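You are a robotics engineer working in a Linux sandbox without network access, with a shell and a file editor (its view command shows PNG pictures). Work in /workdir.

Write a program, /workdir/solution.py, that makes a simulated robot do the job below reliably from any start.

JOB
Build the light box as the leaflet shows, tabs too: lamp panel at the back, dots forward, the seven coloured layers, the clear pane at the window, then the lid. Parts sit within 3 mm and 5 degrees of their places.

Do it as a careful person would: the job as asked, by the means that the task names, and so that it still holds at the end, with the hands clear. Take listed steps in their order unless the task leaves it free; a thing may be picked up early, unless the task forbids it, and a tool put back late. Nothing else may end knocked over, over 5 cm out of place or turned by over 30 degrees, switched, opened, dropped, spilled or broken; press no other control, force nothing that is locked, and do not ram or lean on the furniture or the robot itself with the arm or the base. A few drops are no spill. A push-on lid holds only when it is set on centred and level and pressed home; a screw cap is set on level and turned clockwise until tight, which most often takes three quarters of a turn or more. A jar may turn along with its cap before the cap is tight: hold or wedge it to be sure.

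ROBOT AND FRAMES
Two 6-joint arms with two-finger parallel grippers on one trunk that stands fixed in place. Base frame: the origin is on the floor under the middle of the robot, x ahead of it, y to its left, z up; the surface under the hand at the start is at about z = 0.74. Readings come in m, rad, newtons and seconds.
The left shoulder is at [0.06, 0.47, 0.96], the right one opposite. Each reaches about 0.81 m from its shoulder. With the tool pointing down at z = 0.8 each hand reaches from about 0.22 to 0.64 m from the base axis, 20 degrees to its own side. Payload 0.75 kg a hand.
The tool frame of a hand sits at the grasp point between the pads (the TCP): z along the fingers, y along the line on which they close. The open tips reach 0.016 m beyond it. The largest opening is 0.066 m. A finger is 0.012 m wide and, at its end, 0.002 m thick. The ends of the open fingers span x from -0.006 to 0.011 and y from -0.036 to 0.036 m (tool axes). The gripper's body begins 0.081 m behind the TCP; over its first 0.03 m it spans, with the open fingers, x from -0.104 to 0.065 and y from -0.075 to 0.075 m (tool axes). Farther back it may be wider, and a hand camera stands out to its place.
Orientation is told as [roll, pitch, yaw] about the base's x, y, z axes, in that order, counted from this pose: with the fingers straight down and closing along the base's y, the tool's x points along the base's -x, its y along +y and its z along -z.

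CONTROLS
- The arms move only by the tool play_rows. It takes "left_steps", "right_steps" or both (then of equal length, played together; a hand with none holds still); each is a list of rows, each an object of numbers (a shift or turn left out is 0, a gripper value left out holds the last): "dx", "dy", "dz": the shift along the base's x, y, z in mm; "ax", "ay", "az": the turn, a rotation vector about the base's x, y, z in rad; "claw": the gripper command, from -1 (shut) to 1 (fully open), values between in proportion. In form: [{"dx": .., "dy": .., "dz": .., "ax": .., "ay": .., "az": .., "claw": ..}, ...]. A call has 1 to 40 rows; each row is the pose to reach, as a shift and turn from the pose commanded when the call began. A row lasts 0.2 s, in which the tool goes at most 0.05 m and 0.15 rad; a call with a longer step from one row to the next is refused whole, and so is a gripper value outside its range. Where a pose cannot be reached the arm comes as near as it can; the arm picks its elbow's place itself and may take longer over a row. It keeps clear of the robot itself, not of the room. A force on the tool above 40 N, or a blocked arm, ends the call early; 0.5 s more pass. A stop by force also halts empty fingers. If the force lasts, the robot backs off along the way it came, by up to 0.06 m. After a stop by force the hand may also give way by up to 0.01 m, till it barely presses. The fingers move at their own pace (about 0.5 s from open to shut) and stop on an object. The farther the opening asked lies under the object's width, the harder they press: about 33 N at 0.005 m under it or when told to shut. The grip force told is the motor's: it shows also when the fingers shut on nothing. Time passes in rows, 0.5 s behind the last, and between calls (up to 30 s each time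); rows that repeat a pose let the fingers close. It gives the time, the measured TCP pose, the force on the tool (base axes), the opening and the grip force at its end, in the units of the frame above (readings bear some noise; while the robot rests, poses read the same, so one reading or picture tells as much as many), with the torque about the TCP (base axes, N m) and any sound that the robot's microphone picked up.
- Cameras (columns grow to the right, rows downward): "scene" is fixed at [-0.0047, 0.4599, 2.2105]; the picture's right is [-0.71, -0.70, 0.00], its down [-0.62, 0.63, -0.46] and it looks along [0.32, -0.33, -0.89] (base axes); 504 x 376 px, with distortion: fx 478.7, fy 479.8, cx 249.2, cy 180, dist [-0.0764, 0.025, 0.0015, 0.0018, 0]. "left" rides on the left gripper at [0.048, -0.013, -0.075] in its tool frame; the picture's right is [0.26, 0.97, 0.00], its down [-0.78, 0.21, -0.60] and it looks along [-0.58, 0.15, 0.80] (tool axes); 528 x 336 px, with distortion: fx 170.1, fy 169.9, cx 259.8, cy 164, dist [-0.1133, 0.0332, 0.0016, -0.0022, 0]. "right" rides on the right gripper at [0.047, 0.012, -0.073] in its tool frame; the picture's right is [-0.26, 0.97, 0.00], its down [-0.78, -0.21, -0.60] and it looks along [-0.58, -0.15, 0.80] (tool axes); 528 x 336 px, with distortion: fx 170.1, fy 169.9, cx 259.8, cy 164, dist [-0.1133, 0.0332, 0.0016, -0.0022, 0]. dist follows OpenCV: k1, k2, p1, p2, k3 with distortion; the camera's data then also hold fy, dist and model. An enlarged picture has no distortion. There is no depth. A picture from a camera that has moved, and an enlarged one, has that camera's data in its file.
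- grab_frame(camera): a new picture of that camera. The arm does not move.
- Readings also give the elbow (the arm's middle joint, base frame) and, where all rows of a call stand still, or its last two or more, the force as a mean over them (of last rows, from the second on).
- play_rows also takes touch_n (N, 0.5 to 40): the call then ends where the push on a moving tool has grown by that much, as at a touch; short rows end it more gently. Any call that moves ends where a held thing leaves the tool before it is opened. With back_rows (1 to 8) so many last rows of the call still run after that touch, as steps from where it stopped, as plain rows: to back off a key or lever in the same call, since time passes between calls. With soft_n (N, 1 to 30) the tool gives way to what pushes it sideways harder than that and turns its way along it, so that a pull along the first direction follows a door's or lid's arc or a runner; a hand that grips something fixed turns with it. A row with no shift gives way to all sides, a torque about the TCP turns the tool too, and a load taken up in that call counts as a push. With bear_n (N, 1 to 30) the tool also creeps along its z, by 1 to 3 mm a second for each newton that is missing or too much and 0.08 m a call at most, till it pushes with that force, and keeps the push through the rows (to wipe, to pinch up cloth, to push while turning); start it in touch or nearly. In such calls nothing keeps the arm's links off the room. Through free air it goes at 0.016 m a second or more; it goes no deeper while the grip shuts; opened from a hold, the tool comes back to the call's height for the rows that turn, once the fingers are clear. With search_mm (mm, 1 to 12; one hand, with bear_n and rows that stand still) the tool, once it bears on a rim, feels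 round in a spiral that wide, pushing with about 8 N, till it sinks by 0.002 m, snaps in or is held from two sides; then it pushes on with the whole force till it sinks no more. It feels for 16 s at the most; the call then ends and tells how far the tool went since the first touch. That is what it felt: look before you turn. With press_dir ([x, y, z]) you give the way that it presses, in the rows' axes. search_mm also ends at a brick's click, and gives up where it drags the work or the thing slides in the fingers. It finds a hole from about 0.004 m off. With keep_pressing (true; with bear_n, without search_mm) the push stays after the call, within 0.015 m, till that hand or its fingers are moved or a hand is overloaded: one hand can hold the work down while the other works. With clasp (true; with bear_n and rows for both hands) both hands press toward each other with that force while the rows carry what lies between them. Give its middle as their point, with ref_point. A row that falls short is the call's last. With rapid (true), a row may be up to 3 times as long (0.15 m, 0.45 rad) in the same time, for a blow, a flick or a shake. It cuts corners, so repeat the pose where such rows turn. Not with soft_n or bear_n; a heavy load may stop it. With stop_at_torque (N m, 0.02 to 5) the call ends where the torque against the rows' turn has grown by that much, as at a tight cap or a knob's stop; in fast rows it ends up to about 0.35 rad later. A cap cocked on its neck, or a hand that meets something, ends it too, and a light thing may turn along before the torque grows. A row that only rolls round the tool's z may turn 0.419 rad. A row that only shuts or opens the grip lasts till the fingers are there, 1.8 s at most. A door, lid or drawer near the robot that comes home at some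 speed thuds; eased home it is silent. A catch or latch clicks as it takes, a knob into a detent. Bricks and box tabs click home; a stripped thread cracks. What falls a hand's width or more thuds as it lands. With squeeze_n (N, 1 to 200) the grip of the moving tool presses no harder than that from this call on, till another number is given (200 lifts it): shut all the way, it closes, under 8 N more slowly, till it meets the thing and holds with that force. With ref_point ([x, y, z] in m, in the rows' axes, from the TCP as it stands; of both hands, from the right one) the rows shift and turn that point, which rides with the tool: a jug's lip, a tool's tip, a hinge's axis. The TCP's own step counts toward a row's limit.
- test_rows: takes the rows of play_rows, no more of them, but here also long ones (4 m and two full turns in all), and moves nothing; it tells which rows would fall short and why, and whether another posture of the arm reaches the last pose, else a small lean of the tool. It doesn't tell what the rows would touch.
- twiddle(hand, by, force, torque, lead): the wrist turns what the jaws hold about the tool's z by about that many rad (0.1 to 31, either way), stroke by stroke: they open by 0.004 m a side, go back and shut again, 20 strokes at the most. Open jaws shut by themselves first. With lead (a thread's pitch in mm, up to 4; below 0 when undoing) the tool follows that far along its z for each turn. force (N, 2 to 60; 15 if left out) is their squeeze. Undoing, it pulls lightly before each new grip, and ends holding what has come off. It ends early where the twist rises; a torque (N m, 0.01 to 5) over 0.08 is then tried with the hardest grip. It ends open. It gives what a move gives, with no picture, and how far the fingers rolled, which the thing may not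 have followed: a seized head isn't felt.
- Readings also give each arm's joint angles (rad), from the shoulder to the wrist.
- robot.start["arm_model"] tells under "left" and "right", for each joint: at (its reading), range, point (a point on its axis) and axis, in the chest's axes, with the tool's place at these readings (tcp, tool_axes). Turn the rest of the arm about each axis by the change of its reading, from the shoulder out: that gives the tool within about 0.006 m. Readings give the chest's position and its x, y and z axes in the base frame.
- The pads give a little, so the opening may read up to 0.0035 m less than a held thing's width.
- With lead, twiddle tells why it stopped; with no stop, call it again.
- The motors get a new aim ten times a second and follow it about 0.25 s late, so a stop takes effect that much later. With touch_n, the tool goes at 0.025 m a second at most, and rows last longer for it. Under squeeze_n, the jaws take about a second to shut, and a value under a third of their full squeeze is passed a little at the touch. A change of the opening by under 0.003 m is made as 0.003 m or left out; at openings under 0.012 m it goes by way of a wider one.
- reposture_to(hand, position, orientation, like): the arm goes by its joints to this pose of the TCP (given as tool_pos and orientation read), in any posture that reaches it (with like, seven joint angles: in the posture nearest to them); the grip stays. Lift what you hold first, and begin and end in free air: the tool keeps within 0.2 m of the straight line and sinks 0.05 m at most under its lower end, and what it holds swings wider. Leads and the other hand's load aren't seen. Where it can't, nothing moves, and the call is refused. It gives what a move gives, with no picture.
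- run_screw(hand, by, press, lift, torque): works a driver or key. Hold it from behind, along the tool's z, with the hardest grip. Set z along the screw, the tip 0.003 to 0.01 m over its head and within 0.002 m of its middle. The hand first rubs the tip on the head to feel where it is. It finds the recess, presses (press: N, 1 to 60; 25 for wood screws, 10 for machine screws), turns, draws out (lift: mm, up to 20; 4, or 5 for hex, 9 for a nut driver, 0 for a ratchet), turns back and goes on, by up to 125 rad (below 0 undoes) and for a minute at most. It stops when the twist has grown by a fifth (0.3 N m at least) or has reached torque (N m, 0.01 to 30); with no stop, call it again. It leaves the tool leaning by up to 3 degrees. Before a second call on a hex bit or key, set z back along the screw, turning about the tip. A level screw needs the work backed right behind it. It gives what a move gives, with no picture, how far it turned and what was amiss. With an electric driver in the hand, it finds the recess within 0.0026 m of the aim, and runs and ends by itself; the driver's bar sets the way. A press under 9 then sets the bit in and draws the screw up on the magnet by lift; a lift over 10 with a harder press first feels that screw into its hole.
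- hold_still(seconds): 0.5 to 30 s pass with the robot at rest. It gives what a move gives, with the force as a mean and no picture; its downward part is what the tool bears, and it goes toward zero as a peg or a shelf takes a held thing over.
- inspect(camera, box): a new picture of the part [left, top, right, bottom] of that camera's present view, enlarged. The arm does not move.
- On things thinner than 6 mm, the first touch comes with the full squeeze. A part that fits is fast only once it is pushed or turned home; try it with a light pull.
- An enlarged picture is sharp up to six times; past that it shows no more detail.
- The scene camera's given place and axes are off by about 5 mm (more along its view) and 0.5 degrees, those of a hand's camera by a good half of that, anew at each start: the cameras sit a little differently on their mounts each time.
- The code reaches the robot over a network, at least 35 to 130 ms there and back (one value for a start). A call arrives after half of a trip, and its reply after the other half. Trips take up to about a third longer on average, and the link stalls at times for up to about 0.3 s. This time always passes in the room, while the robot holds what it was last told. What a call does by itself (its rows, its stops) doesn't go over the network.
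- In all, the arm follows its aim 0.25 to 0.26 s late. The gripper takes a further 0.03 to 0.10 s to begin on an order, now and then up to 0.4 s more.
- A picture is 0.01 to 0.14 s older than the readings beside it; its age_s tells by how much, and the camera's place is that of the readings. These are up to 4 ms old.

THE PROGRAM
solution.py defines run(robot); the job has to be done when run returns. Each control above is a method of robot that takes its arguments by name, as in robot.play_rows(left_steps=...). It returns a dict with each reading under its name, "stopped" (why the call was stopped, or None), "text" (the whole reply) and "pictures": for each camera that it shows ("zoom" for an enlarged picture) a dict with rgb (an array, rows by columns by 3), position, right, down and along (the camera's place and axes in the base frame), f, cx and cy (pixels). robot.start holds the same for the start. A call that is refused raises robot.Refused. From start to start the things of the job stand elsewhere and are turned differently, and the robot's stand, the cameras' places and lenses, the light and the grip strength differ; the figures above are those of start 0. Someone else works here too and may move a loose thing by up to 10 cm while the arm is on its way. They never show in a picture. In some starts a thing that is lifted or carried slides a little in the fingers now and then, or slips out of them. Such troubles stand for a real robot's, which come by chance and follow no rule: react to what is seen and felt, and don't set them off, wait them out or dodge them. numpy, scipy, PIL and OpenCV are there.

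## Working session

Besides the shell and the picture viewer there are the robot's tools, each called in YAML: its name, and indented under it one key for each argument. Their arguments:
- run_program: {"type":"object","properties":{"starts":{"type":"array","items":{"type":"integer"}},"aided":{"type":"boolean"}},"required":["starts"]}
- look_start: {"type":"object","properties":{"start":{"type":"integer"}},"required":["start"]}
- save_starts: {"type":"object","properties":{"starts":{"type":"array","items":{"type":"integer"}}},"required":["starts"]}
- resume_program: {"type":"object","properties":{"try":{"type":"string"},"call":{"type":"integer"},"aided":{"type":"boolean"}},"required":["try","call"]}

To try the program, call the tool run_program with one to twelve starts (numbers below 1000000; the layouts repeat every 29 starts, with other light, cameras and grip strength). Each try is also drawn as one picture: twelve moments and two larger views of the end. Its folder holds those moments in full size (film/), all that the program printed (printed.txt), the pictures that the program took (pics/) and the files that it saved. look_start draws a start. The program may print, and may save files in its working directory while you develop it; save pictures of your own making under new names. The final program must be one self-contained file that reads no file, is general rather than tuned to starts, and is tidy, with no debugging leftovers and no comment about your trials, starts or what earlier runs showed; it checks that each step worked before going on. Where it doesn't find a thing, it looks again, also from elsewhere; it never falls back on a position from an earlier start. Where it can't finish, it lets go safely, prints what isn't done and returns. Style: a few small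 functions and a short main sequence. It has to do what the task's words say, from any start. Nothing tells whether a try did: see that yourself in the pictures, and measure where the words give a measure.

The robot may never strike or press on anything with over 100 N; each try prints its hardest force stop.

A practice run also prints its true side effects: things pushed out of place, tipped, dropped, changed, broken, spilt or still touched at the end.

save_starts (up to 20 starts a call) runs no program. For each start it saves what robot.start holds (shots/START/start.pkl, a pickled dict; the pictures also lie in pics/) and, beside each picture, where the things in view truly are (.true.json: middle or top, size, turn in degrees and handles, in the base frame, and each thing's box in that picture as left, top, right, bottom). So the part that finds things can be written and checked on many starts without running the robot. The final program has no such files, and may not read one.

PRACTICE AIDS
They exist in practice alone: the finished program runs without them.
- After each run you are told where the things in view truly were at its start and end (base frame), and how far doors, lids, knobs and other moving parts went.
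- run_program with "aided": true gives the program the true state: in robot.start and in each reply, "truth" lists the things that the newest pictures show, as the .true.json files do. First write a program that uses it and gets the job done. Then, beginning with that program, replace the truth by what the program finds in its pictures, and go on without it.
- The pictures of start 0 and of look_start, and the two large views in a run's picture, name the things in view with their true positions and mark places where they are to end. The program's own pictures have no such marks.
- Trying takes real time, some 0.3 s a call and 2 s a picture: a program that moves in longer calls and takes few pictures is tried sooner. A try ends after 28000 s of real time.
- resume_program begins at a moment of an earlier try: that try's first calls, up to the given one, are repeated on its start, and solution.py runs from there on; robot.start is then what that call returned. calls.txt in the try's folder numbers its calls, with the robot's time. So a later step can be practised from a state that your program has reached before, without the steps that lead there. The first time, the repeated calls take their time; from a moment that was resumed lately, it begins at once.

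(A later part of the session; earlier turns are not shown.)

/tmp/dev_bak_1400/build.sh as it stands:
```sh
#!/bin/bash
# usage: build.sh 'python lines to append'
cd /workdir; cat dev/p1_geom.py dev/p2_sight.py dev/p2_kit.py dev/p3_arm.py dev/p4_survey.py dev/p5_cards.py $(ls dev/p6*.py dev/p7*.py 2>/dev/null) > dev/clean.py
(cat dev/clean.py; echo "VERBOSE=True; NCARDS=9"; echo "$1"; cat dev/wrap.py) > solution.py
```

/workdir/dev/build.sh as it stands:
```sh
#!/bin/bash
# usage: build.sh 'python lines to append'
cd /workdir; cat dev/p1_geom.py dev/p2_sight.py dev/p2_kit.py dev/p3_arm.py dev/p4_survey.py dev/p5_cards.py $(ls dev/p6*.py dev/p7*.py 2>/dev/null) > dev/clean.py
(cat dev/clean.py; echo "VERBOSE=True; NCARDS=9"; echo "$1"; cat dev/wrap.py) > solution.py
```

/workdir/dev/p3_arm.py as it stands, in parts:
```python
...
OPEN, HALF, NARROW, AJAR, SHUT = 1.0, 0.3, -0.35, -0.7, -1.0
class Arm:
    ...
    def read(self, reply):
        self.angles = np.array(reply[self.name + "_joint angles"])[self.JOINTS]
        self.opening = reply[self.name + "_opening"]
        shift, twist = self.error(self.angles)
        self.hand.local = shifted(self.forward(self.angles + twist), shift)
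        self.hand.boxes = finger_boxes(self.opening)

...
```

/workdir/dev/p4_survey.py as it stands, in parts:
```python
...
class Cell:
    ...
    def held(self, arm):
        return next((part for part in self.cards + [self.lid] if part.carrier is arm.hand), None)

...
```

```bash
cd /workdir; cat dev/p1*.py dev/p2_kit.py dev/p3*.py; cat dev/wrap.py
```

```text
"""Builds the light box: nine cards from their racks into the frame's slots, then the lid.

The arms' readings are too rough for the slots, so edge models of the kit are fitted to the hand cameras'
pictures at every step; that tells where the hands and the things in them really are.
"""
from functools import cached_property
from itertools import product

import cv2
import numpy as np
from scipy.linalg import block_diag
from scipy.ndimage import maximum_filter
from scipy.spatial.transform import Rotation

MM = 0.001
SIDE = {"left": 1, "right": -1}
inv = np.linalg.inv


class Trouble(Exception):
    """A step did not work."""


# ---------------------------------------------------------------- poses

def pose(position=(0, 0, 0), axes=np.eye(3)):
    T = np.eye(4)
    T[:3, :3], T[:3, 3] = axes, position
    return T


def turn(vector):
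    return Rotation.from_rotvec(vector).as_matrix()


def place(T, points):
    return np.asarray(points) @ T[:3, :3].T + T[:3, 3]


def nudge(T, step):
    """T shifted by step[:3] and turned about its own origin by step[3:], in base axes."""
    return pose(T[:3, 3] + step[:3], turn(step[3:]) @ T[:3, :3])


def shifted(T, shift):
    return pose(T[:3, 3] + shift, T[:3, :3])


def gap(A, B):
    """The step that nudges A to B."""
    return np.r_[B[:3, 3] - A[:3, 3], Rotation.from_matrix(B[:3, :3] @ A[:3, :3].T).as_rotvec()]


def pointing(position, heading, lean):
    """A tool pose that leans from straight down toward a heading, with its camera underneath."""
    return pose(position, turn([0, 0, heading]) @ turn([0, -lean, 0]) @ np.diag([-1.0, 1.0, -1.0]))


def up(mm):
    return np.array([0, 0, mm * MM])


def back(tool, mm):
    return shifted(tool, -tool[:3, 2] * mm * MM)


# ---------------------------------------------------------------- the kit (mm)

BOARD = 0.748                                             # height of the board that the kit stands on, m
RIM, FLOOR, PITCH = 93, 8, 11                             # the frame's top, its floor, and from slot to slot
LEAFLET = [("lamp panel", 42), ("pink layer", -42), ("orange layer", -14), ("yellow layer", 14),
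           ("green layer", 42), ("teal layer", -42), ("blue layer", -14), ("purple layer", 14),
           ("clear pane", 42)]                            # from the back to the window, with each tab's place


def mirrored(x, y, z):
    return [(x, y, z), (x, (-y[1], -y[0]), z)]


def grid(xs, ys, zs):
    return np.array(list(product(xs, ys, zs))) * MM


def border(x, y, z):
    """Points round a level rectangle."""
    return np.r_[grid([-x, x], np.linspace(-y, y, 5), [z]), grid(np.linspace(-x, x, 5)[1:-1], [-y, y], [z])]


class Frame(Thing):
    """The box, with its window toward -x. Marks are weighted colours at points on and around a thing."""

    marks = [("white", 1, border(53, 68, RIM)), ("slate", 0.5, border(72, 88, 0)),
             ("white", -0.5, np.r_[border(70, 86, 0), border(66, 82, RIM)])]

    def __init__(self):
        inside = (-65.6, 65.6)
        boxes = mirrored((-57.3, 57.3), (65.6, 72.8), (0, RIM)) + [
            ((52, 57.3), inside, (0, RIM)), ((-57.3, -52), inside, (84.4, RIM)), ((-57.3, -52), inside, (0, 13.8)),
            ((-52, 52), inside, (0, FLOOR))]
        for x in (np.arange(10) - 4.5) * PITCH:
            boxes += mirrored((max(x - 4, -52), min(x + 4, 52)), (59.6, 65.6), (FLOOR, 89.4))
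            boxes += mirrored((x - 1.5, x + 1.5), (59.6, 65.6), (RIM - 1, RIM))
        super().__init__("frame", boxes)


class Part(Thing):
    """A thing with a seat in the frame. It has some play in the fingers, and some settling in its seat."""

    home = side = None                                    # where it was taken from, and by which hand


class Card(Part):
    play, settling = doubt([1, 0.5, 1], [0.4, 0.9, 0.4]), doubt([0.5, 0.5, 4], [0.5, 0.3, 0.2])

    def __init__(self, name, tab):
        bar = {"lamp panel": 0, "clear pane": 5}.get(name, 8)
        y, z, low = 65 - bar, 85 - bar, 5 if name == "clear pane" else 62
        window = [[(-1, -y, z), (-1, y, z)], [(-1, y, low), (-1, y, z)], [(-1, -y, low), (-1, -y, z)]]
        super().__init__(name, [((-1, 1), (-65, 65), (0, 85)), ((-1, 1), (tab - 11, tab + 11), (85, 107))],
                         window if bar else [])
        colour = {"lamp panel": "red", "clear pane": "white"}.get(name, name.split()[0])
        body = colour if bar else "white"
        self.seat = pose(np.array([(4 - LEAFLET.index((name, tab))) * PITCH, 0, FLOOR]) * MM)
        self.marks = [(colour, 0.7, grid([0], [tab - 7, tab, tab + 7], [92, 103])),
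                      (body, 0.3, grid([0], np.linspace(-62, 62, 9), [83])),
                      (colour, -0.4, grid([0], [tab - 17, tab + 17], [98, 104])),
                      (body, -0.3, grid([0], [-70, 70], [78, 84])),
                      (body, -0.2, grid([5], [-tab - 8, -tab + 8], [90]))]

    @staticmethod
    def lookout(side):
        """The tool pose, from the frame, at which that hand's camera sees the seat."""
        return pointing([-0.15, side * 0.03, 0.22], -side * 0.1, 0.85)


class Lid(Part):
    play, settling = doubt(1.6, 0.8), doubt(2, 1.5)
    marks = [("wood", 1, np.r_[border(56, 72, 37), border(30, 40, 37)]), ("wood", -0.8, border(72, 88, 20))]

    def __init__(self):
        knob = [(10 * np.cos(a), 10 * np.sin(a), 57) for a in np.linspace(0, 2 * np.pi, 17)]
        super().__init__("lid", [((-61.8, 61.8), (-77.2, 77.2), (0, 37))], list(zip(knob, knob[1:])))
        self.seat = pose(up(RIM - 8))

    @staticmethod
    def lookout(side):
        return pointing([-0.08, side * 0.165, 0.21], -side * 1.1, 0.85)


def rack(cards):
    """The two rails that hold a row of cards."""
    feet = np.array([card.pose[:3, 3] for card in cards])
    return Thing("rack", mirrored((-14, np.ptp(feet[:, 0]) / MM + 14), (37, 53), (0, 22.2)),
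                 local=pose([feet[:, 0].min(), feet[:, 1].mean(), BOARD]))


def fingertips(arm):
    lines = np.array([[(7.7, -0.1, 16), (-2, -0.1, 16)], [(-2, -0.1, 16), (-11.5, 2.6, -10)],
                      [(7.7, 2.4, 16), (12.9, 13.9, -10)]]) + [0, arm.opening / MM / 2, 0]
    return Thing("fingertips", lines=np.r_[lines, lines * [1, -1, 1]], carrier=arm.hand)


def finger_boxes(opening):
    """Stepped boxes round the fingers: what they hide from a camera."""
    boxes, y = [], opening / MM / 2
    for z in (6, -4, -16, -30, -50):
        depth = 16 - z
        boxes += mirrored((-3 - 0.37 * depth, 9 + 0.25 * depth), (y, y + 4 + 0.5 * depth), (z, min(z + 20, 17)))
    return np.array(boxes) * MM


# ---------------------------------------------------------------- arms

OPEN, HALF, NARROW, AJAR, SHUT = 1.0, 0.3, -0.35, -0.7, -1.0


class Arm:
    """One arm, steered in joint space so that friction and the readings' errors can be allowed for."""

    JOINTS = [0, 1, 3, 4, 5, 6]
    LENGTH = 0.606                                        # from the shoulder to the wrist, stretched out
    PLAY = np.array([4.5, 15, 9, 4.5, 4.5, 4.5]) * 0.001  # half the dead band of each joint, rad
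    WANDER = np.array([10, 12, 15, 45, 45, 45]) * 0.001   # how far each joint may be from its reading

    def __init__(self, robot, name):
        start, model = robot.start, robot.start["arm_model"][name]
        self.robot, self.name, self.side = robot, name, SIDE[name]
        self.chest = pose(start["chest position"], np.array(start["chest axes"]).T)
        self.zero, self.limits, self.points, self.axes = (
            np.array(model[key], float)[self.JOINTS] for key in ("at", "range", "point", "axis"))
        self.axes /= np.linalg.norm(self.axes, axis=1)[:, None]
        self.flange = pose(model["tcp"], np.array(model["tool_axes"]).T)
        self.errors = []                                  # pairs of (read angles, error seen there)
        self.hand = Thing(name + " hand")
        self.read(start)
        self.order, self.slack, self.sag = self.angles, np.zeros(6), np.zeros(6)
        self.camera = Camera(robot, name, self.hand)

    def read(self, reply):
        self.angles = np.array(reply[self.name + "_joint angles"])[self.JOINTS]
        self.opening = reply[self.name + "_opening"]
        shift, twist = self.error(self.angles)
        self.hand.local = shifted(self.forward(self.angles + twist), shift)
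        self.hand.boxes = finger_boxes(self.opening)

    def forward(self, q, jacobian=False):
        T, lines = self.chest, []
        for point, axis, R in zip(self.points, self.axes, turn(self.axes * (q - self.zero)[:, None])):
            lines.append((place(T, point), T[:3, :3] @ axis))
            T = T @ pose(point - R @ point, R)
        T = T @ self.flange
        if jacobian:
            points, axes = np.swapaxes(lines, 0, 1)
            return T, np.c_[np.cross(axes, T[:3, 3] - points), axes].T
        return T

    def inverse(self, goal, q):
        for _ in range(30):
            T, J = self.forward(q, True)
            miss = gap(T, goal)
            if np.abs(miss).max() < 1e-6:
                break
            step = np.linalg.solve(J.T @ J + 1e-5 * np.eye(6), J.T @ miss)
            q = q + step / max(1, np.abs(step).max() / 0.3)
        return q

    def learn(self):
        """Keep in mind how the hand, as just seen, differs from its readings: by a shift and a twist of the wrist."""
        twist = np.zeros(6)
        for _ in range(4):
            T, J = self.forward(self.angles + twist, True)
            miss = gap(T, self.hand.pose)
            twist[3:] += np.linalg.solve(J[3:, 3:], miss[3:])
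        self.errors.append((self.angles, np.r_[miss[:3], twist]))

    def error(self, q):
        """The shift and twist to expect where the joints read q."""
        if not self.errors:
            return np.zeros(3), np.zeros(6)
        places, errors = map(np.array, zip(*self.errors[::-1]))
        weights = (0.6 ** np.arange(len(places)) + 0.02) / (((places - q) ** 2).sum(1) + 0.002) ** 2
        return np.split(weights @ errors / weights.sum(), [3])

    def doubt(self):
        """How far off the hand may be; less so near postures in which it has been seen."""
        novelty = min([0.8] + [np.linalg.norm(self.angles - at) for at, _ in self.errors]) + 0.2
        return np.c_[self.forward(self.angles, True)[1] * self.WANDER, doubt(6, 0)[:, :3]] * novelty

    def wrist(self, goals):
        """The wrist's bearing and elevation from the shoulder at these tool poses, and half the elbow's bend."""
        x, y, z = np.moveaxis(goals[..., :3, :] @ [0, 0, -0.2, 1] - place(self.chest, self.points[1]), -1, 0)
        half = np.arccos(np.minimum(np.sqrt(x ** 2 + y ** 2 + z ** 2) / self.LENGTH, 1))
        return np.arctan2(y, x), np.arctan2(z, np.hypot(x, y)), half

    def ease(self, goals):
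        """About how far the arm stays from the end of its reach and from a straight wrist at these tool poses, rad."""
        bearing, elevation, half = self.wrist(goals)
        pitch = elevation - half
        forearm = np.stack([np.cos(bearing) * np.cos(pitch), np.sin(bearing) * np.cos(pitch), np.sin(pitch)], -1)
        bend = np.arccos((forearm * goals[..., :3, 2]).sum(-1))
        return np.minimum(2 * (half + np.minimum(elevation, 0.1)) - 0.2, bend)

    def easiest(self, goals):
        """The first of these tool poses that the arm reaches with ease, or else the easiest."""
        return max(goals, key=lambda goal: min(self.ease(goal), 0.35))

    def posture(self, goal):
        """What the joints read at a tool pose, with the elbow up and the wrist bent down; None if out of reach."""
        bearing, elevation, half = self.wrist(goal)
        q = np.array([-self.side * bearing, 1.37 - elevation - half, max(0.2 + 2 * half, 0.4), 0, 0, 0])
        q[3:] = Rotation.from_matrix(self.forward(q)[:3, :3].T @ goal[:3, :3]).as_euler("ZYZ")
        q[[3, 5]] *= -self.side
        for _ in range(2):
            shift, twist = self.error(q)
            q = self.inverse(shifted(goal, -shift), q + twist) - twist
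        there = np.abs(gap(self.forward(q + twist), shifted(goal, -shift))).max() < MM
        free = np.all((q > self.limits[:, 0] + 0.02) & (q < self.limits[:, 1] - 0.02))
        return q if there and free and q[2] > 0.3 and q[4] > 0.12 else None

    def path(self, goals, pace):
        """Joint angles, row by row, that lead the tool through the goals at so many m a row."""
        path = [self.angles]
        for goal in goals:
            q0, q1 = path[-1], self.posture(goal)
            if q1 is None:
                raise Trouble(f"the {self.name} arm cannot reach {goal[:3, 3].round(3)}")
            between = [self.forward(q) for q in np.linspace(q0, q1, 9)]
            p0, p1 = between[0][:3, 3], between[-1][:3, 3]
            swing = 8 * max(np.linalg.norm(gap(A, B)[3:]) for A, B in zip(between, between[1:]))
            n = int(max(np.linalg.norm(p1 - p0) / pace, swing / min(0.11, 5 * pace))) + 1
            for k in np.arange(1, n + 1) / n:
                q = q0 + k * (q1 - q0)
                path.append(self.inverse(pose(p0 + k * (p1 - p0), self.forward(q)[:3, :3]), q))
        return path

    def move(self, *goals, pace=0.035, then=None, claw=None):
        """Carry the tool along straight lines. `then` is the shift that will follow: the joints run
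        up to the goal in that sense, so that they land repeatably and go on without a dead band."""
        path = self.path(goals, pace)
        if then is not None:
            sense = np.sign(self.inverse(shifted(self.forward(path[-1]), then), path[-1]) - path[-1])
            path += [path[-1] - sense * self.PLAY * k for k in (1, 1, 0.6, 0.3, 0)]
        orders = [self.order]
        for before, q in zip(path, path[1:]):
            self.slack = np.clip(self.slack + 8 * (q - before), -self.PLAY, self.PLAY)
            order = q + self.sag + self.slack
            step = gap(self.forward(orders[-1]), self.forward(order))
            n = int(max(np.linalg.norm(step[:3]) / 0.046, np.linalg.norm(step[3:]) / 0.14)) + 1
            orders += list(np.linspace(orders[-1], order, n + 1)[1:])
        self.play(orders[1:] + orders[-1:], claw)
        trust = min(1, 0.45 + np.linalg.norm(path[-1] - path[0]))
        self.sag = self.sag + trust * (self.order - self.slack - self.angles - self.sag)

    def grip(self, claw):
        self.play([self.order] * 3, claw)

    def play(self, orders, claw):
        """Send joint angles as rows of tool poses."""
        for batch in (orders[k:k + 40] for k in range(0, len(orders), 40)):
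            origin, rows = self.forward(self.order), []
            for q in batch:
                step = gap(origin, self.forward(q)) * [1000, 1000, 1000, 1, 1, 1]
                rows.append(dict(zip(("dx", "dy", "dz", "ax", "ay", "az"), map(float, step))))
                if claw is not None:
                    rows[-1]["claw"] = claw
            reply = self.robot.play_rows(**{self.name + "_steps": rows})
            self.order = batch[-1]
            self.read(reply)
            if reply["stopped"]:
                self.order, self.slack = self.angles, np.zeros(6)
                raise Trouble(f"the {self.name} arm was stopped: {reply['stopped']}")


# ================= dev only
import pickle, time, traceback
np.set_printoptions(precision=1, suppress=True, linewidth=200)
CALLS = []; OUT = None
def note(*a):
    print(f"[{len(CALLS)}]", file=OUT, *[(x * 1000 if isinstance(x, np.ndarray) else np.round(x, 2).tolist() if isinstance(x, list) else round(float(x), 2) if isinstance(x, float) else x) for x in a])
class Logged:
    def __init__(s, robot):
        s.r, s.start, s.Refused = robot, robot.start, robot.Refused
    def __getattr__(s, name):
        def call(**k):
            r = getattr(s.r, name)(**k)
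            q = {a: b for a, b in r.items() if a != "pictures"}
            q["pictures"] = {c: {a: b for a, b in p.items() if a != "rgb"} for c, p in (r.get("pictures") or {}).items()}
            CALLS.append((name, k, q))
            if r.get("stopped"): note("STOPPED", r["stopped"]); print(len(CALLS), "STOPPED", r["stopped"])
            return r
        return call
_run, _locate, _spot = run, locate, spot
HOOK = None
def locate(views, things, mover, spread, blinds=()):
    before = mover.local
    _locate(views, things, mover, spread, blinds)
    if VERBOSE: note("  loc", mover.name, gap(before, mover.local), [support([v], things, blinds) for v in views])
    if HOOK: HOOK(views, things, mover, blinds)
def spot(view, thing, *a, **k):
    s = _spot(view, thing, *a, **k)
    if VERBOSE and s > 0.2: note("  spot", thing.name, float(s), thing.pose[:3, 3])
    return s
def run(robot):
    global OUT
    t0 = time.process_time()
    if type(robot).__name__ != "Replay": OUT = open("notes.txt", "w", buffering=1)
    try:
        _run(Logged(robot))
    except Exception:
        print(*[l.strip()[-110:] for l in traceback.format_exc().splitlines()[3:] if "~" not in l and "^" not in l][-7:], sep="\n")
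    print("cpu", round(time.process_time() - t0), "t", max(c[2].get("t", 0) for c in CALLS), "calls", len(CALLS), "pics", sum(c[0] == "inspect" for c in CALLS))
    if type(robot).__name__ != "Replay":
        pickle.dump((robot.start, CALLS), open("log.pkl", "wb"))
```

```bash
cd /workdir; sed -n '/LIVE/,$p' runs/039_start24/notes.txt | grep -v '  loc' | cut -c1-220 | head -60; cat /tmp/exp_swing.py; echo ----; cat /tmp/exp_fuzz.py
```

```text
[0] LIVE
[3] grip green True [  9.8  -0.3  15.2   6.3 853.6   1.6] [0.46, 0.57, 0.43, 0.52, 0.97, 0.97, 0.95, 0.97, 0.33, 0.37]
[6] held green [ -21.5  -29.5  164.6 -850.2   -2.1   -5.2] [  8.5   2.3  15.7   9.1 856.9   4.7] [1.0] [0.84]
[9] held green [ -20.7  -29.7  164.9 -851.    -8.4    2. ] [  8.3   1.9  15.4   7.6 857.7  -4.8] [0.94] [0.86]
[11] held green [ -20.6  -29.5  164.8 -849.8   -8.3    2.9] [  8.4   1.8  15.5   6.9 856.5  -5.3] [0.89] [0.85]
[13] held green [ -20.6  -29.   164.4 -848.3   -8.3    2.8] [  8.5   1.8  16.    7.  855.   -5.3] [0.86] [0.85]
[15] held green [ -20.6  -29.2  164.5 -851.1   -8.6    3.3] [  8.4   1.8  16.    6.8 857.9  -5.8] [0.92] [0.85]
[22] held green [ -20.5  -10.6  151.7 -262.1   -5.8   -2.5] [   0.5   -0.6    2.8    1.6 -635.2    5.2] [0.98] [0.87]
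[25] held green [ -19.2  -10.8  154.8 -266.4  -12.9    0.2] [  -0.7    0.     0.5   -5.7 -639.5    7.6] [0.82] [0.81]
[27] held green [ -17.8  -10.2  154.8 -260.4  -15.2    7.4] [  -0.7    0.8   -0.2  -12.1 -633.5    3.4] [0.87] [0.8]
[29] held green [ -17.6  -10.2  155.6 -260.2  -15.3    7.3] [  -1.2    1.    -0.8  -12.2 -633.2    3.6] [0.86] [0.8]
[31] held green [ -17.4  -10.4  156.2 -258.2  -16.8    7. ] [  -1.9    1.1   -1.4  -13.2 -631.2    4.8] [0.87] [0.8]
[39] held green [ -0.2 -15.2 125.6 -11.1  21.9  -2.9] [-1.  -0.3  0.  -7.9 40.2 -1. ] [0.96, 1.0] [0.83, 0.88]
[43] held green [ 1.6 -1.8 94.4  1.9 -6.8 -2.4] [-0.6 -0.3  0.2 -7.  39.  -0.9] [0.81, 1.0] [0.81, 0.88]
[46] held green [-0.6 -0.7 76.  -2.7 -7.7  1.1] [-0.7 -0.4  0.4 -7.3 39.6 -1.6] [0.73, 1.0] [0.81, 0.89]
[52] seated True [-0.   0.1 -0.2 -2.3 -0.2 -0.1] 0.92 [0.  0.1 0.4]
_take = take
SW = dict(lamp=(0.58,0), pink=(0.45,8), orange=(0.3,0), yellow=(0.58,6), green=(0.19,0), teal=(0.5,8), blue=(0.58,0), purple=(0.26,5), clear=(0.55,0))
def take(arm, thing, width):
    k = thing.name.split()[0]
    if thing.carrier is None and k in SW:
        a, b = SW.pop(k)
        arm.move(back(arm.hand.pose @ pose(axes=turn([0, -a, 0])), b), pace=0.01)
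    _take(arm, thing, width)
----
_sight, _cellinit = sight, Cell.__init__
FZ = {}
def _ci(self, robot):
    _cellinit(self, robot); FZ['rng'] = np.random.default_rng(int(abs(robot.start['left_tool_pos'][0]) * 1e4) + 7); FZ['n'] = 0; FZ['lid'] = 0
Cell.__init__ = _ci
def sight(cell, arm, things, view, enough=0.55):
    import sys
    lidtime = len(cell.done) == 9
    r = FZ['rng'].random()
    if (not lidtime and FZ['n'] < 4 and r < 0.035) or (lidtime and FZ['lid'] < 3 and r < 0.17):
        FZ['lid' if lidtime else 'n'] += 1
        f = sys._getframe(1); names = []
        while f and len(names) < 6: names.append(f.f_code.co_name); f = f.f_back
        raise Trouble(f"fuzz at {len(CALLS)} card {len(cell.done)} " + "<".join(n for n in names if n[0] != '<' and n not in ('run', 'fit_card', 'fit_lid')))
    return _sight(cell, arm, things, view, enough)
```

View /workdir/runs/039_start24/film.png

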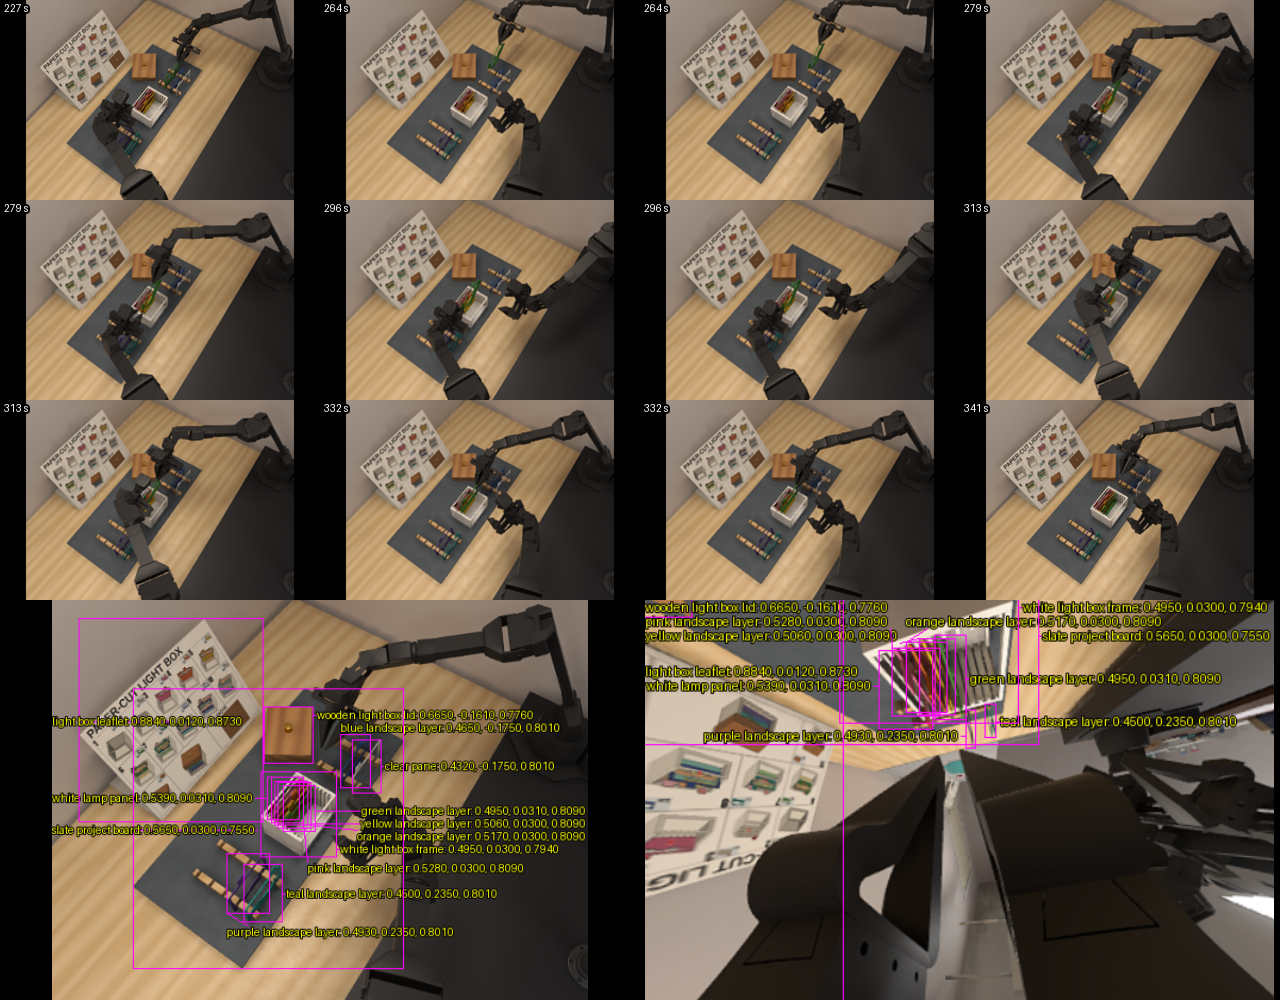

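```bash
cd /workdir; cat dev/p2_sight.py dev/p4*.py
```

```text
# ---------------------------------------------------------------- things and pictures

class Thing:
    """A rigid thing, posed in the frame of its carrier. Its boxes and lines are given in mm."""

    def __init__(self, name, boxes=(), lines=(), local=np.eye(4), carrier=None):
        self.name, self.local, self.carrier = name, local, carrier
        self.boxes = np.reshape(boxes, (-1, 3, 2)) * MM
        points, ways = along(np.reshape(lines, (-1, 2, 3)) * MM)
        self.points, self.ways = (np.r_[a, b] for a, b in zip(creases(self.boxes), (points, ways)))

    @property
    def pose(self):
        return self.local if self.carrier is None else self.carrier.pose @ self.local

    def hand_to(self, carrier):
        self.local = self.pose if carrier is None else inv(carrier.pose) @ self.pose
        self.carrier = carrier

    def rides_on(self, other):
        return self is other or self.carrier is not None and self.carrier.rides_on(other)

    def hides(self, points, eye):
        """Which of the points this thing hides from an eye."""
        if not len(self.boxes):
            return np.zeros(len(points), bool)
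        home = inv(self.pose)
        points = place(home, points).astype(np.float32)
        rays = (place(home, eye) - points + 1e-9).astype(np.float32)
        enter, leave = np.float32(0), np.float32(1)
        for k in range(3):
            a, b = ((np.float32(self.boxes[:, k, end] + margin) - points[:, k, None]) / rays[:, k, None]
                    for end, margin in ((0, 3e-5), (1, -3e-5)))
            enter, leave = np.maximum(enter, np.minimum(a, b)), np.minimum(leave, np.maximum(a, b))
        return (leave > enter).any(1)


def along(lines, step=2.5 * MM):
    """Points spread over lines, and the lines' ways there."""
    points, ways = [np.empty((0, 3))], [np.empty((0, 3))]
    for a, b in lines:
        length = np.linalg.norm(b - a)
        n = int(length / step + 0.05)
        points.append(a + np.outer(np.arange(n) + 0.5, b - a) / max(n, 1))
        ways.append(np.tile((b - a) / length, (n, 1)))
    return np.concatenate(points), np.concatenate(ways)


def creases(boxes):
    """Points on those edges of boxes that are edges of their union, too."""
    corners = np.array(list(product((0, 1), repeat=3)))
    points, ways = along([box[range(3), [a, b]] for box in boxes for a in corners for b in corners
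                          if (b >= a).all() and (b - a).sum() == 1])
    around = points[:, None, None] + (corners[:, None] - 0.5) * 2e-4
    filled = ((around > boxes[..., 0]) & (around < boxes[..., 1])).all(3).any(2).sum(1)
    keep = (filled == 2) | (filled == 6)
    return points[keep], ways[keep]


class View:
    """An enlarged picture, with the thing that stands for its camera."""

    def __init__(self, picture, camera):
        self.camera, self.f, self.centre = camera, picture["f"], np.array([picture["cx"], picture["cy"]])
        rgb = picture["rgb"].astype(np.float32)
        self.rgb = cv2.GaussianBlur(rgb * np.float32(200 / max(np.percentile(rgb.max(2), 97), 90)), (0, 0), 0.7)
        self.size = np.array(rgb.shape[1::-1])

    def project(self, points):
        seen = place(inv(self.camera.pose), points)
        return seen[..., :2] / np.maximum(seen[..., 2:], 1e-3) * self.f + self.centre

    def shows(self, points, things):
        pixels = self.project(points)
        shown = ((pixels > 3) & (pixels < self.size - 4)).all(1)
        for thing in things:
            shown[shown] = ~thing.hides(points[shown], self.camera.pose[:3, 3])
        return shown

    def outline(self, things, blinds):
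        """The things' edge points that this view should show: owners, points and ways, in their own frames."""
        found = []
        for thing in things:
            points = place(thing.pose, thing.points)
            index = np.flatnonzero(self.shows(points, things + blinds))
            index = np.random.default_rng(0).permutation(index)
            cells = np.c_[self.project(points[index]) // 6, np.abs(thing.ways[index]).argmax(1)]
            index = index[np.unique(cells, axis=0, return_index=True)[1]]
            found.append((thing, thing.points[index], thing.ways[index]))
        return found

    def linearise(self, outline, loose):
        """Where the outline's points fall, their normals, and how they shift as the loose things are nudged."""
        points = np.concatenate([place(thing.pose, p) for thing, p, _ in outline])
        ways = np.concatenate([w @ thing.pose[:3, :3].T for thing, _, w in outline])
        axes, seen = self.camera.pose[:3, :3], place(inv(self.camera.pose), points)
        slopes = (axes.T[:2] - (seen[:, :2] / seen[:, 2:])[..., None] * axes[:, 2]) * self.f / seen[:, 2:, None]
        normals = np.einsum("nij,nj->ni", slopes, ways)[:, ::-1] * [-1, 1]
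        blocks = []
        for mover in loose:
            share = np.concatenate([np.full(len(p), int(thing.rides_on(mover)) - self.camera.rides_on(mover))
                                    for thing, p, _ in outline])
            base = mover.pose[:3, :3] @ mover.local[:3, :3].T
            swing = np.cross((points - mover.pose[:3, 3])[:, None], slopes)
            blocks.append(share[:, None, None] * np.concatenate([slopes @ base, swing @ base], 2))
        return self.project(points), normals / np.linalg.norm(normals, axis=1)[:, None], np.concatenate(blocks, 2)

    @cached_property
    def hues(self):
        """log(red / green) and log(blue / green) of each pixel, balanced so that the dark greys have none."""
        logs = np.log(self.rgb + 2)
        hues = logs[..., [0, 2]] - logs[..., 1:2]
        grey = np.abs(hues).max(2) < 0.3
        if grey.any():
            hues -= np.median(hues[grey & (logs[..., 1] <= np.percentile(logs[grey, 1], 60))], 0)
        return hues

    @cached_property
    def distances(self):
        """For twelve directions, each pixel's distance from the nearest edge that runs that way."""
        smooth = cv2.GaussianBlur(self.rgb, (0, 0), 0.7)
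        gx, gy = cv2.Sobel(smooth, cv2.CV_32F, 1, 0), cv2.Sobel(smooth, cv2.CV_32F, 0, 1)
        best = (gx ** 2 + gy ** 2).argmax(2)[..., None]
        gx, gy = (np.take_along_axis(g, best, 2)[..., 0] for g in (gx, gy))
        edges = cv2.Canny(gx.astype(np.int16), gy.astype(np.int16), 18, 40, L2gradient=True) > 0
        sector = np.arctan2(gy, gx) * 12 / np.pi
        maps = [cv2.distanceTransform(np.uint8(~edges | (np.abs((sector - k + 6) % 12 - 6) > 0.95)), cv2.DIST_L2, 3)
                for k in range(12)]
        return np.pad(maps, ((0, 0), (1, 1), (1, 1)), constant_values=5)

    def offsets(self, pixels, normals, reach):
        """How far along its normal the nearest clear edge lies from each pixel; nan where there is none."""
        steps = np.arange(-reach - 1, reach + 1.1, 0.5)
        profile = 0
        for k in range(-2, 3):
            at = np.float32((pixels + k * normals[:, ::-1] * [-1, 1])[:, None] + steps[:, None] * normals[:, None])
            profile = profile + cv2.remap(self.rgb, at, None, cv2.INTER_LINEAR, borderMode=cv2.BORDER_REPLICATE) / 5
        slope = np.linalg.norm(profile[:, 2:] - profile[:, :-2], axis=2)
        before, here, after, steps = slope[:, :-2], slope[:, 1:-1], slope[:, 2:], steps[2:-2]
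        merit = ((here >= before) & (here > after) & (here > 6)) * np.minimum(here, 25) * np.exp(-(steps / reach) ** 2)
        exact = steps + 0.25 * (before - after) / np.minimum(before - 2 * here + after, -1e-6)
        return np.where(merit.any(1), exact[range(len(pixels)), merit.argmax(1)], np.nan)


class Camera(Thing):
    def __init__(self, robot, name, carrier=None):
        self.robot, self.lens = robot, robot.start["pictures"][name]
        axes = Rotation.from_matrix(np.transpose([self.lens[key] for key in ("right", "down", "along")]))
        super().__init__(name, local=pose(self.lens["position"], axes.as_matrix()))
        self.hand_to(carrier)

    def look(self, box):
        return View(self.robot.inspect(camera=self.name, box=box)["pictures"]["zoom"], self)

    def look_at(self, middle, reach):
        """A view of the space within reach of a middle."""
        lens, (k1, k2) = self.lens, self.lens["dist"][:2]
        seen = place(inv(self.pose), middle + np.array(list(product((-1, 0, 1), repeat=3))) * reach)
        rays = (seen[:, :2] / np.maximum(seen[:, 2:], 0.01)).clip(-1.6, 1.6)
        radii = (rays ** 2).sum(1, keepdims=True)
        pixels = rays * (1 + k1 * radii + k2 * radii ** 2) * lens["f"] + [lens["cx"], lens["cy"]]
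        size = np.array(lens["rgb"].shape[1::-1])
        return self.look([int(b) for b in np.r_[pixels.min(0).clip(0, size - 20), pixels.max(0).clip(20, size)]])


# ---------------------------------------------------------------- fitting things to pictures

def doubt(shift, tilt):
    """A matrix that turns unit noise into likely nudges of so many mm and degrees."""
    return np.diag(np.r_[np.broadcast_to(shift, 3) * MM, np.radians(np.broadcast_to(tilt, 3))])


def about(pivot):
    """Put before a doubt, this lets it turn a thing about a pivot, given from the thing's origin."""
    return np.block([[np.eye(3), np.cross(pivot, np.eye(3)).T], [np.zeros((3, 3)), np.eye(3)]])


def seek(views, things, mover, spread, blinds=()):
    """Nudge the mover, anywhere within its doubt, so that the things' edges best meet those of the pictures."""
    rng, parts = np.random.default_rng(0), []
    for view in views:
        pixels, normals, shifts = view.linearise(view.outline(things, list(blinds)), [mover])
        some = rng.permutation(np.flatnonzero(np.abs(shifts).sum((1, 2))))[:300]
        sector = np.round(np.arctan2(normals[some, 1], normals[some, 0]) * 12 / np.pi).astype(int) % 12
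        parts.append((view, np.float32(pixels[some] + 1.5), sector, np.float32(shifts[some] @ spread)))
    shifts = np.concatenate([part[3] for part in parts]).reshape(-1, spread.shape[1])
    if len(shifts) < 20:
        return
    gains, modes = np.linalg.eigh(shifts.T @ shifts / len(shifts))
    gains, best = np.sqrt(np.maximum(gains, 1e-6)), np.zeros((1, len(gains)))
    for width in (100, 12, 6, 3, 1.5, 0.7):
        steps = rng.normal(size=(2500, len(gains))) * np.minimum(min(1.2, 0.2 * width), width / gains)
        trials = np.r_[best, best[rng.integers(len(best), size=len(steps))] + steps @ modes.T]
        cost = 0.012 * (trials ** 2).sum(1)
        for view, pixels, sector, shift in parts:
            x, y = ((pixels[:, k] + np.float32(trials) @ shift[:, k].T).astype(np.int32).clip(0, view.size[k] + 1)
                    for k in (0, 1))
            cost += np.minimum(view.distances[sector, y, x], min(2 + width, 14)).sum(1) * 2 / len(shifts)
        best = trials[np.argsort(cost)[:int(min(10 + 4 * width, 60))]]
    mover.local = nudge(mover.local, spread @ best[0])


def refine(views, things, spreads, blinds=(), priors=None):
    """Fit the poses of the loose things to the pictures' edges, each within its doubt of its prior pose."""
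    priors = {**{mover: mover.local for mover in spreads}, **(priors or {})}
    stiffness = block_diag(*(inv(s @ s.T + 1e-10 * np.eye(6)) for s in spreads.values()))
    for reach in (4, 3, 2, 2):
        if reach != 2:
            outlines = [view.outline(things, list(blinds)) for view in views]
        rows, misses = [np.empty((0, len(stiffness)))], [np.empty(0)]
        for view, outline in zip(views, outlines):
            pixels, normals, shifts = view.linearise(outline, spreads)
            if len(pixels):
                offsets = view.offsets(pixels, normals, reach)
                rows.append(np.einsum("ni,nij->nj", normals, shifts)[np.isfinite(offsets)])
                misses.append(offsets[np.isfinite(offsets)])
        rows, misses, step = np.concatenate(rows), np.concatenate(misses), np.zeros(len(stiffness))
        pull = stiffness @ np.concatenate([gap(mover.local, priors[mover]) for mover in spreads])
        for _ in range(4):
            weighed = rows.T * 0.5 / (1 + ((misses - rows @ step) / (0.3 * reach)) ** 2)
            step = np.linalg.solve(weighed @ rows + stiffness, weighed @ misses + pull)
        for mover, part in zip(spreads, step.reshape(-1, 6)):
            mover.local = nudge(mover.local, part)


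def support(views, things, blinds=()):
    """The share of the things' edges that the pictures show where they should be."""
    hits = []
    for view in views:
        pixels, normals, _ = view.linearise(view.outline(things, list(blinds)), things[:1])
        hits += list(np.abs(view.offsets(pixels, normals, 2)) < 1) if len(pixels) else []
    return sum(hits) / max(len(hits), 25)


def locate(views, things, mover, spread, blinds=()):
    """Pose the mover so that the things fit the views; the blinds are things that may hide them."""
    prior = mover.local
    seek(views, things, mover, spread, blinds)
    refine(views, things, {mover: spread}, blinds, {mover: prior})


def match(views, things, mover, spread, blinds, enough):
    """Locate the mover, ever more widely till the last view supports it well; tells whether it does enough."""
    guess, fits = mover.local, [(enough, None)]
    for widen, again in product((1, 2.5, 6), (False, True)):
        mover.local = mover.local if again else guess
        locate(views, things, mover, spread * (1 if again else widen), blinds)
        fits.append((support(views[-1:], things, blinds) - 0.01 * (len(fits) - 1), mover.local))
        if fits[-1][0] > enough + 0.12:
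            break
        note("  poor", mover.name, widen, gap(guess, mover.local), float(fits[-1][0]))
    best = max(fits, key=lambda fit: fit[0])[1]
    mover.local = guess if best is None else best
    return best is not None


# ---------------------------------------------------------------- finding the kit

HUES = {"red": (1.25, -0.35), "pink": (0.70, 0.21), "orange": (0.73, -1.15), "yellow": (0.29, -1.65),
        "green": (-0.68, -0.99), "teal": (-1.07, -0.13), "blue": (-0.37, 0.51), "purple": (0.37, 0.65),
        "white": (0.08, -0.10), "wood": (0.39, -0.52), "slate": (0, 0)}
TIPS_BOX, FRONT_BOX = [150, 80, 390, 230], [115, 0, 415, 190]   # parts of a hand camera's view
WIDE_BOX, TALL_BOX = [100, 0, 428, 208], [75, 0, 455, 242]


def likeness(view, colour):
    """How well each pixel matches a colour, from 0 to 1."""
    hue, light = np.array(HUES[colour]), np.clip((view.rgb.max(2) - 85) / 25, 0, 1)
    like = np.exp(-0.5 * (((view.hues - hue) / ([0.12, 0.14] + 0.25 * np.abs(hue))) ** 2).sum(2))
    return np.float32(like * {"white": light, "wood": light, "slate": 1 - light}.get(colour, 1))


def spot(view, thing, headings, known, step):
    """A few poses on the board at which the colours, away from known things, best match the thing's marks."""
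    corner, cells = np.array([0.33, -0.55, BOARD]), (int(0.47 / step), int(1.1 / step))
    lens = np.array([[view.f, 0, view.centre[0]], [0, view.f, view.centre[1]], [0, 0, 1]]) @ inv(view.camera.pose)[:3]
    likes = {colour: likeness(view, colour) for colour, _, _ in thing.marks}
    for like, other in product(likes.values(), known):
        cv2.fillConvexPoly(like, cv2.convexHull(np.int32(view.project(place(other.pose, other.points * 1.03)))), 0)
    stances = turn(np.outer(np.radians(headings), [0, 0, 1]))
    scores = np.zeros((len(stances), *cells[::-1]), np.float32)
    for (score, axes), (colour, weight, points) in product(zip(scores, stances), thing.marks):
        for point in points @ axes.T + corner:
            warp = lens @ np.array([[step, 0, 0, 0], [0, step, 0, 0], [*point, 1]]).T
            score += weight / len(points) * cv2.warpPerspective(likes[colour], warp, cells, flags=cv2.WARP_INVERSE_MAP)
    peaks = np.argwhere((scores > 0.25) & (scores == maximum_filter(scores, (5, 21, 9))))
    return [(scores[k, j, i], pose(corner + [i * step, j * step, 0], stances[k]))
            for k, j, i in sorted(peaks, key=lambda at: -scores[tuple(at)])[:4]]


def find(views, thing, headings, spread, enough, known=(), blinds=(), step=4 * MM):
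    """Stand the thing where its colours and edges match best; tells whether the edges do so enough."""
    fits = [(0, 0, thing.local)]
    for view in views:
        for score, thing.local in spot(view, thing, headings, known, step):
            locate(views, [thing], thing, spread, blinds)
            fits.append((score, support(views, [thing], blinds), thing.local))
    note("find", thing.name, *[f"{a:.2f}/{b:.2f}" for a, b, _ in sorted(fits, key=lambda fit: -fit[0] * fit[1])[:3]])
    colours, edges, thing.local = max(fits, key=lambda fit: fit[0] * fit[1])
    note("  at", gap(np.eye(4), thing.pose))
    return colours > 0.5 and edges > enough


class Cell:
    """The robot and what it knows of the kit."""

    def __init__(self, robot):
        self.arms = {side: Arm(robot, name) for name, side in SIDE.items()}
        self.camera = Camera(robot, "scene")
        self.frame, self.lid = Frame(), Lid()
        self.cards = [Card(*entry) for entry in LEAFLET]
        self.racks, self.done, self.tries = {}, [], 0

    def hands(self):
        return [arm.hand for arm in self.arms.values()]

    def others(self, things):
        return [thing for thing in self.cards + [self.frame, self.lid] + self.hands() if thing not in things]

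    def held(self, arm):
        return next((part for part in self.cards + [self.lid] if part.carrier is arm.hand), None)

    def built(self):
        return [self.frame] + self.done


def park(arm, heading=0.5, claw=None):
    """Hold the hand beside the board, so far ahead that the elbow does not swing out toward a wall."""
    arm.move(pointing([0.3, arm.side * 0.42, 1.01], arm.side * heading, 0.3), claw=claw)


def withdraw(arm, loaded=False):
    """Lift the hand clear of the kit, as straight up as its reach allows, and take it aside; a load stays upright."""
    backed = [back(arm.hand.pose, mm) for mm in (0, 30, 60, 90)]
    clear = arm.easiest([shifted(tool, [0, 0, BOARD + 0.26 - tool[2, 3]]) for tool in backed])
    if clear[2, 3] > arm.hand.pose[2, 3] and arm.posture(clear) is not None:
        arm.move(clear, pace=0.015)
    if loaded:
        arm.move(pointing([0.45, arm.side * 0.28, 1.04], -arm.side * np.pi / 2, 0.87), pace=0.02)
    else:
        park(arm)


def calibrate(arm):
    """Correct the camera's place on the hand by its view of the open fingertips, if they show clearly."""
    for heading in (0.5, 0.75, 0.25):
        park(arm, heading, OPEN)
        view, given, tips = arm.camera.look(TIPS_BOX), arm.camera.local, fingertips(arm)
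        locate([view], [tips], arm.camera, doubt(3.5, 0.01))
        note("calib", arm.name, gap(given, arm.camera.local)[:3], support([view], [tips]))
        if support([view], [tips]) > 0.6:
            return
        arm.camera.local = given


def sight(cell, arm, things, view, enough=0.55):
    """Fix the hand's pose by its camera's view of things that should stand still."""
    expected = arm.hand.local
    seen = match([view], things, arm.hand, arm.doubt(), cell.others(things), enough)
    if not seen or np.linalg.norm(gap(expected, arm.hand.local)[:3]) > 30 * MM:
        arm.hand.local = expected
        raise Trouble(f"the {arm.name} camera does not show the {things[0].name} where it should be")
    arm.learn()
    return view


def hover(cell, arm, lean=0.38):
    """Hold a hand's camera high over its half of the board; on each try a little elsewhere."""
    y = cell.frame.pose[1, 3] / 2 + arm.side * (0.2, 0.27, 0.17)[cell.tries % 3]
    arm.move(pointing([0.36, y, 1.1], -arm.side * 0.15, lean), claw=None if cell.held(arm) else OPEN)


def shows_frame(cell, camera, body, spread):
    """Find the frame with one camera; its standing level on the board also tells how the camera's body is posed."""
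    frame, given, loose = cell.frame, body.local, doubt(6, [1, 1, 5] if body is camera else [3, 3, 5])
    view = camera.look_at([0.55, 0, BOARD], [0.17, 0.3, 0.03])
    if not find([view], frame, range(-40, 41, 8), loose, 0.5, blinds=cell.done):
        return False
    view = camera.look_at(place(frame.pose, up(50)), [0.08, 0.09, 0.05])
    locate([view], [frame], frame, doubt(2, 1), cell.done)
    level = pose([*frame.pose[:2, 3], BOARD], turn(gap(np.eye(4), frame.pose)[3:] * [0, 0, 1]))
    for _ in range(2):
        refine([view], [frame], {frame: doubt([40, 40, 0], [0, 0, 10]), body: spread}, cell.done,
               {frame: level, body: given})
    note("frame", camera.name, gap(np.eye(4), frame.pose), support([view], [frame], cell.done))
    if support([view], [frame], cell.done) < 0.55:
        body.local = given
    return body.local is not given


def find_frame(cell):
    """With the scene camera or, where an arm or the angle hinders that, with a hand's."""
    if cell.tries % 3 < 2 and shows_frame(cell, cell.camera, cell.camera, doubt([5, 5, 9], 0.5)):
        return
    for arm in [arm for arm in cell.arms.values() if not cell.held(arm)]:
        hover(cell, arm)
        if shows_frame(cell, arm.camera, arm.hand, arm.doubt()):
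            return arm.learn()
    raise Trouble("the frame is not to be seen")


def overview(cell, lean, middle, reach):
    """Each hand's view of its half of the board; the middle is the left half's, counted from the frame."""
    views, reach = [], np.multiply(reach, 1 + 0.2 * (cell.tries % 3))
    for side, arm in cell.arms.items():
        hover(cell, arm, lean)
        sight(cell, arm, cell.built(), arm.camera.look_at(place(cell.frame.pose, up(50)), [0.13, 0.15, 0.06]))
        views.append(arm.camera.look_at(cell.frame.pose[:3, 3] + np.multiply(middle, [1, side, 1]), reach))
    return views


def find_cards(cell):
    """Find the cards that still stand in the racks, and the racks."""
    cards = [card for card in cell.cards if card.carrier is None]
    views = overview(cell, 0.38, [0.035, 0.23, 0.06], [0.14, 0.15, 0.05])
    lean = about(up(85)) @ doubt([3, 3, 0.5], [0.3, 1.5, 1.5])
    for k, card in reversed(list(enumerate(cards))):
        if not find(views, card, [0], lean, 0.5, [cell.frame], cards[k + 1:], 2 * MM):
            raise Trouble(f"the {card.name} is not to be seen")
        card.side = 1 if card.pose[1, 3] > cell.frame.pose[1, 3] else -1
    for side, view in zip(cell.arms, views):
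        row = [card for card in cards if card.side == side]
        for card in row:
            locate([view], [card], card, lean / 2, cards)
        if row:
            rails = cell.racks.setdefault(side, rack(row))
            match([view], [rails], rails, doubt([4, 3, 0.5], [0, 0, 1]), cards, 0.45)
            note("rack", gap(np.eye(4), rails.pose), support([view], [rails], cards), [support([view], [card], cards) for card in row])


def find_lid(cell):
    """Look for it flat on the board, then tilted, then near where it was last."""
    lid, last, others = cell.lid, cell.lid.local, cell.others([cell.lid])
    views = overview(cell, (0.58, 0.66, 0.45)[cell.tries % 3], [0.115, 0.1, 0.02], [0.2, 0.28, 0.02])
    for spread in (doubt([8, 8, 0.5], [0, 0, 7]), doubt(10, 7)):
        if find(views, lid, range(-90, 90, 10), spread, 0.65, [cell.frame], others):
            return
    lid.local = last
    if not match(views, [lid], lid, doubt(3, 2), others, 0.65):
        raise Trouble("the lid is not to be seen")
```

```bash
cd /workdir; python - <<'E'
import re
p='dev/p4_survey.py'; s=open(p).read()
s=s.replace("lean), claw=None if cell.held(arm) else OPEN)","lean), claw=OPEN)")
open(p,'w').write(s)
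E
grep -n "hover(" dev/p*.py; dev/build.sh "VERBOSE=False
$(cat /tmp/exp_swing.py)"; python -c "import solution"
```

```text
dev/p4_survey.py:113:def hover(cell, arm, lean=0.38):
dev/p4_survey.py:142:        hover(cell, arm)
dev/p4_survey.py:152:        hover(cell, arm, lean)
```

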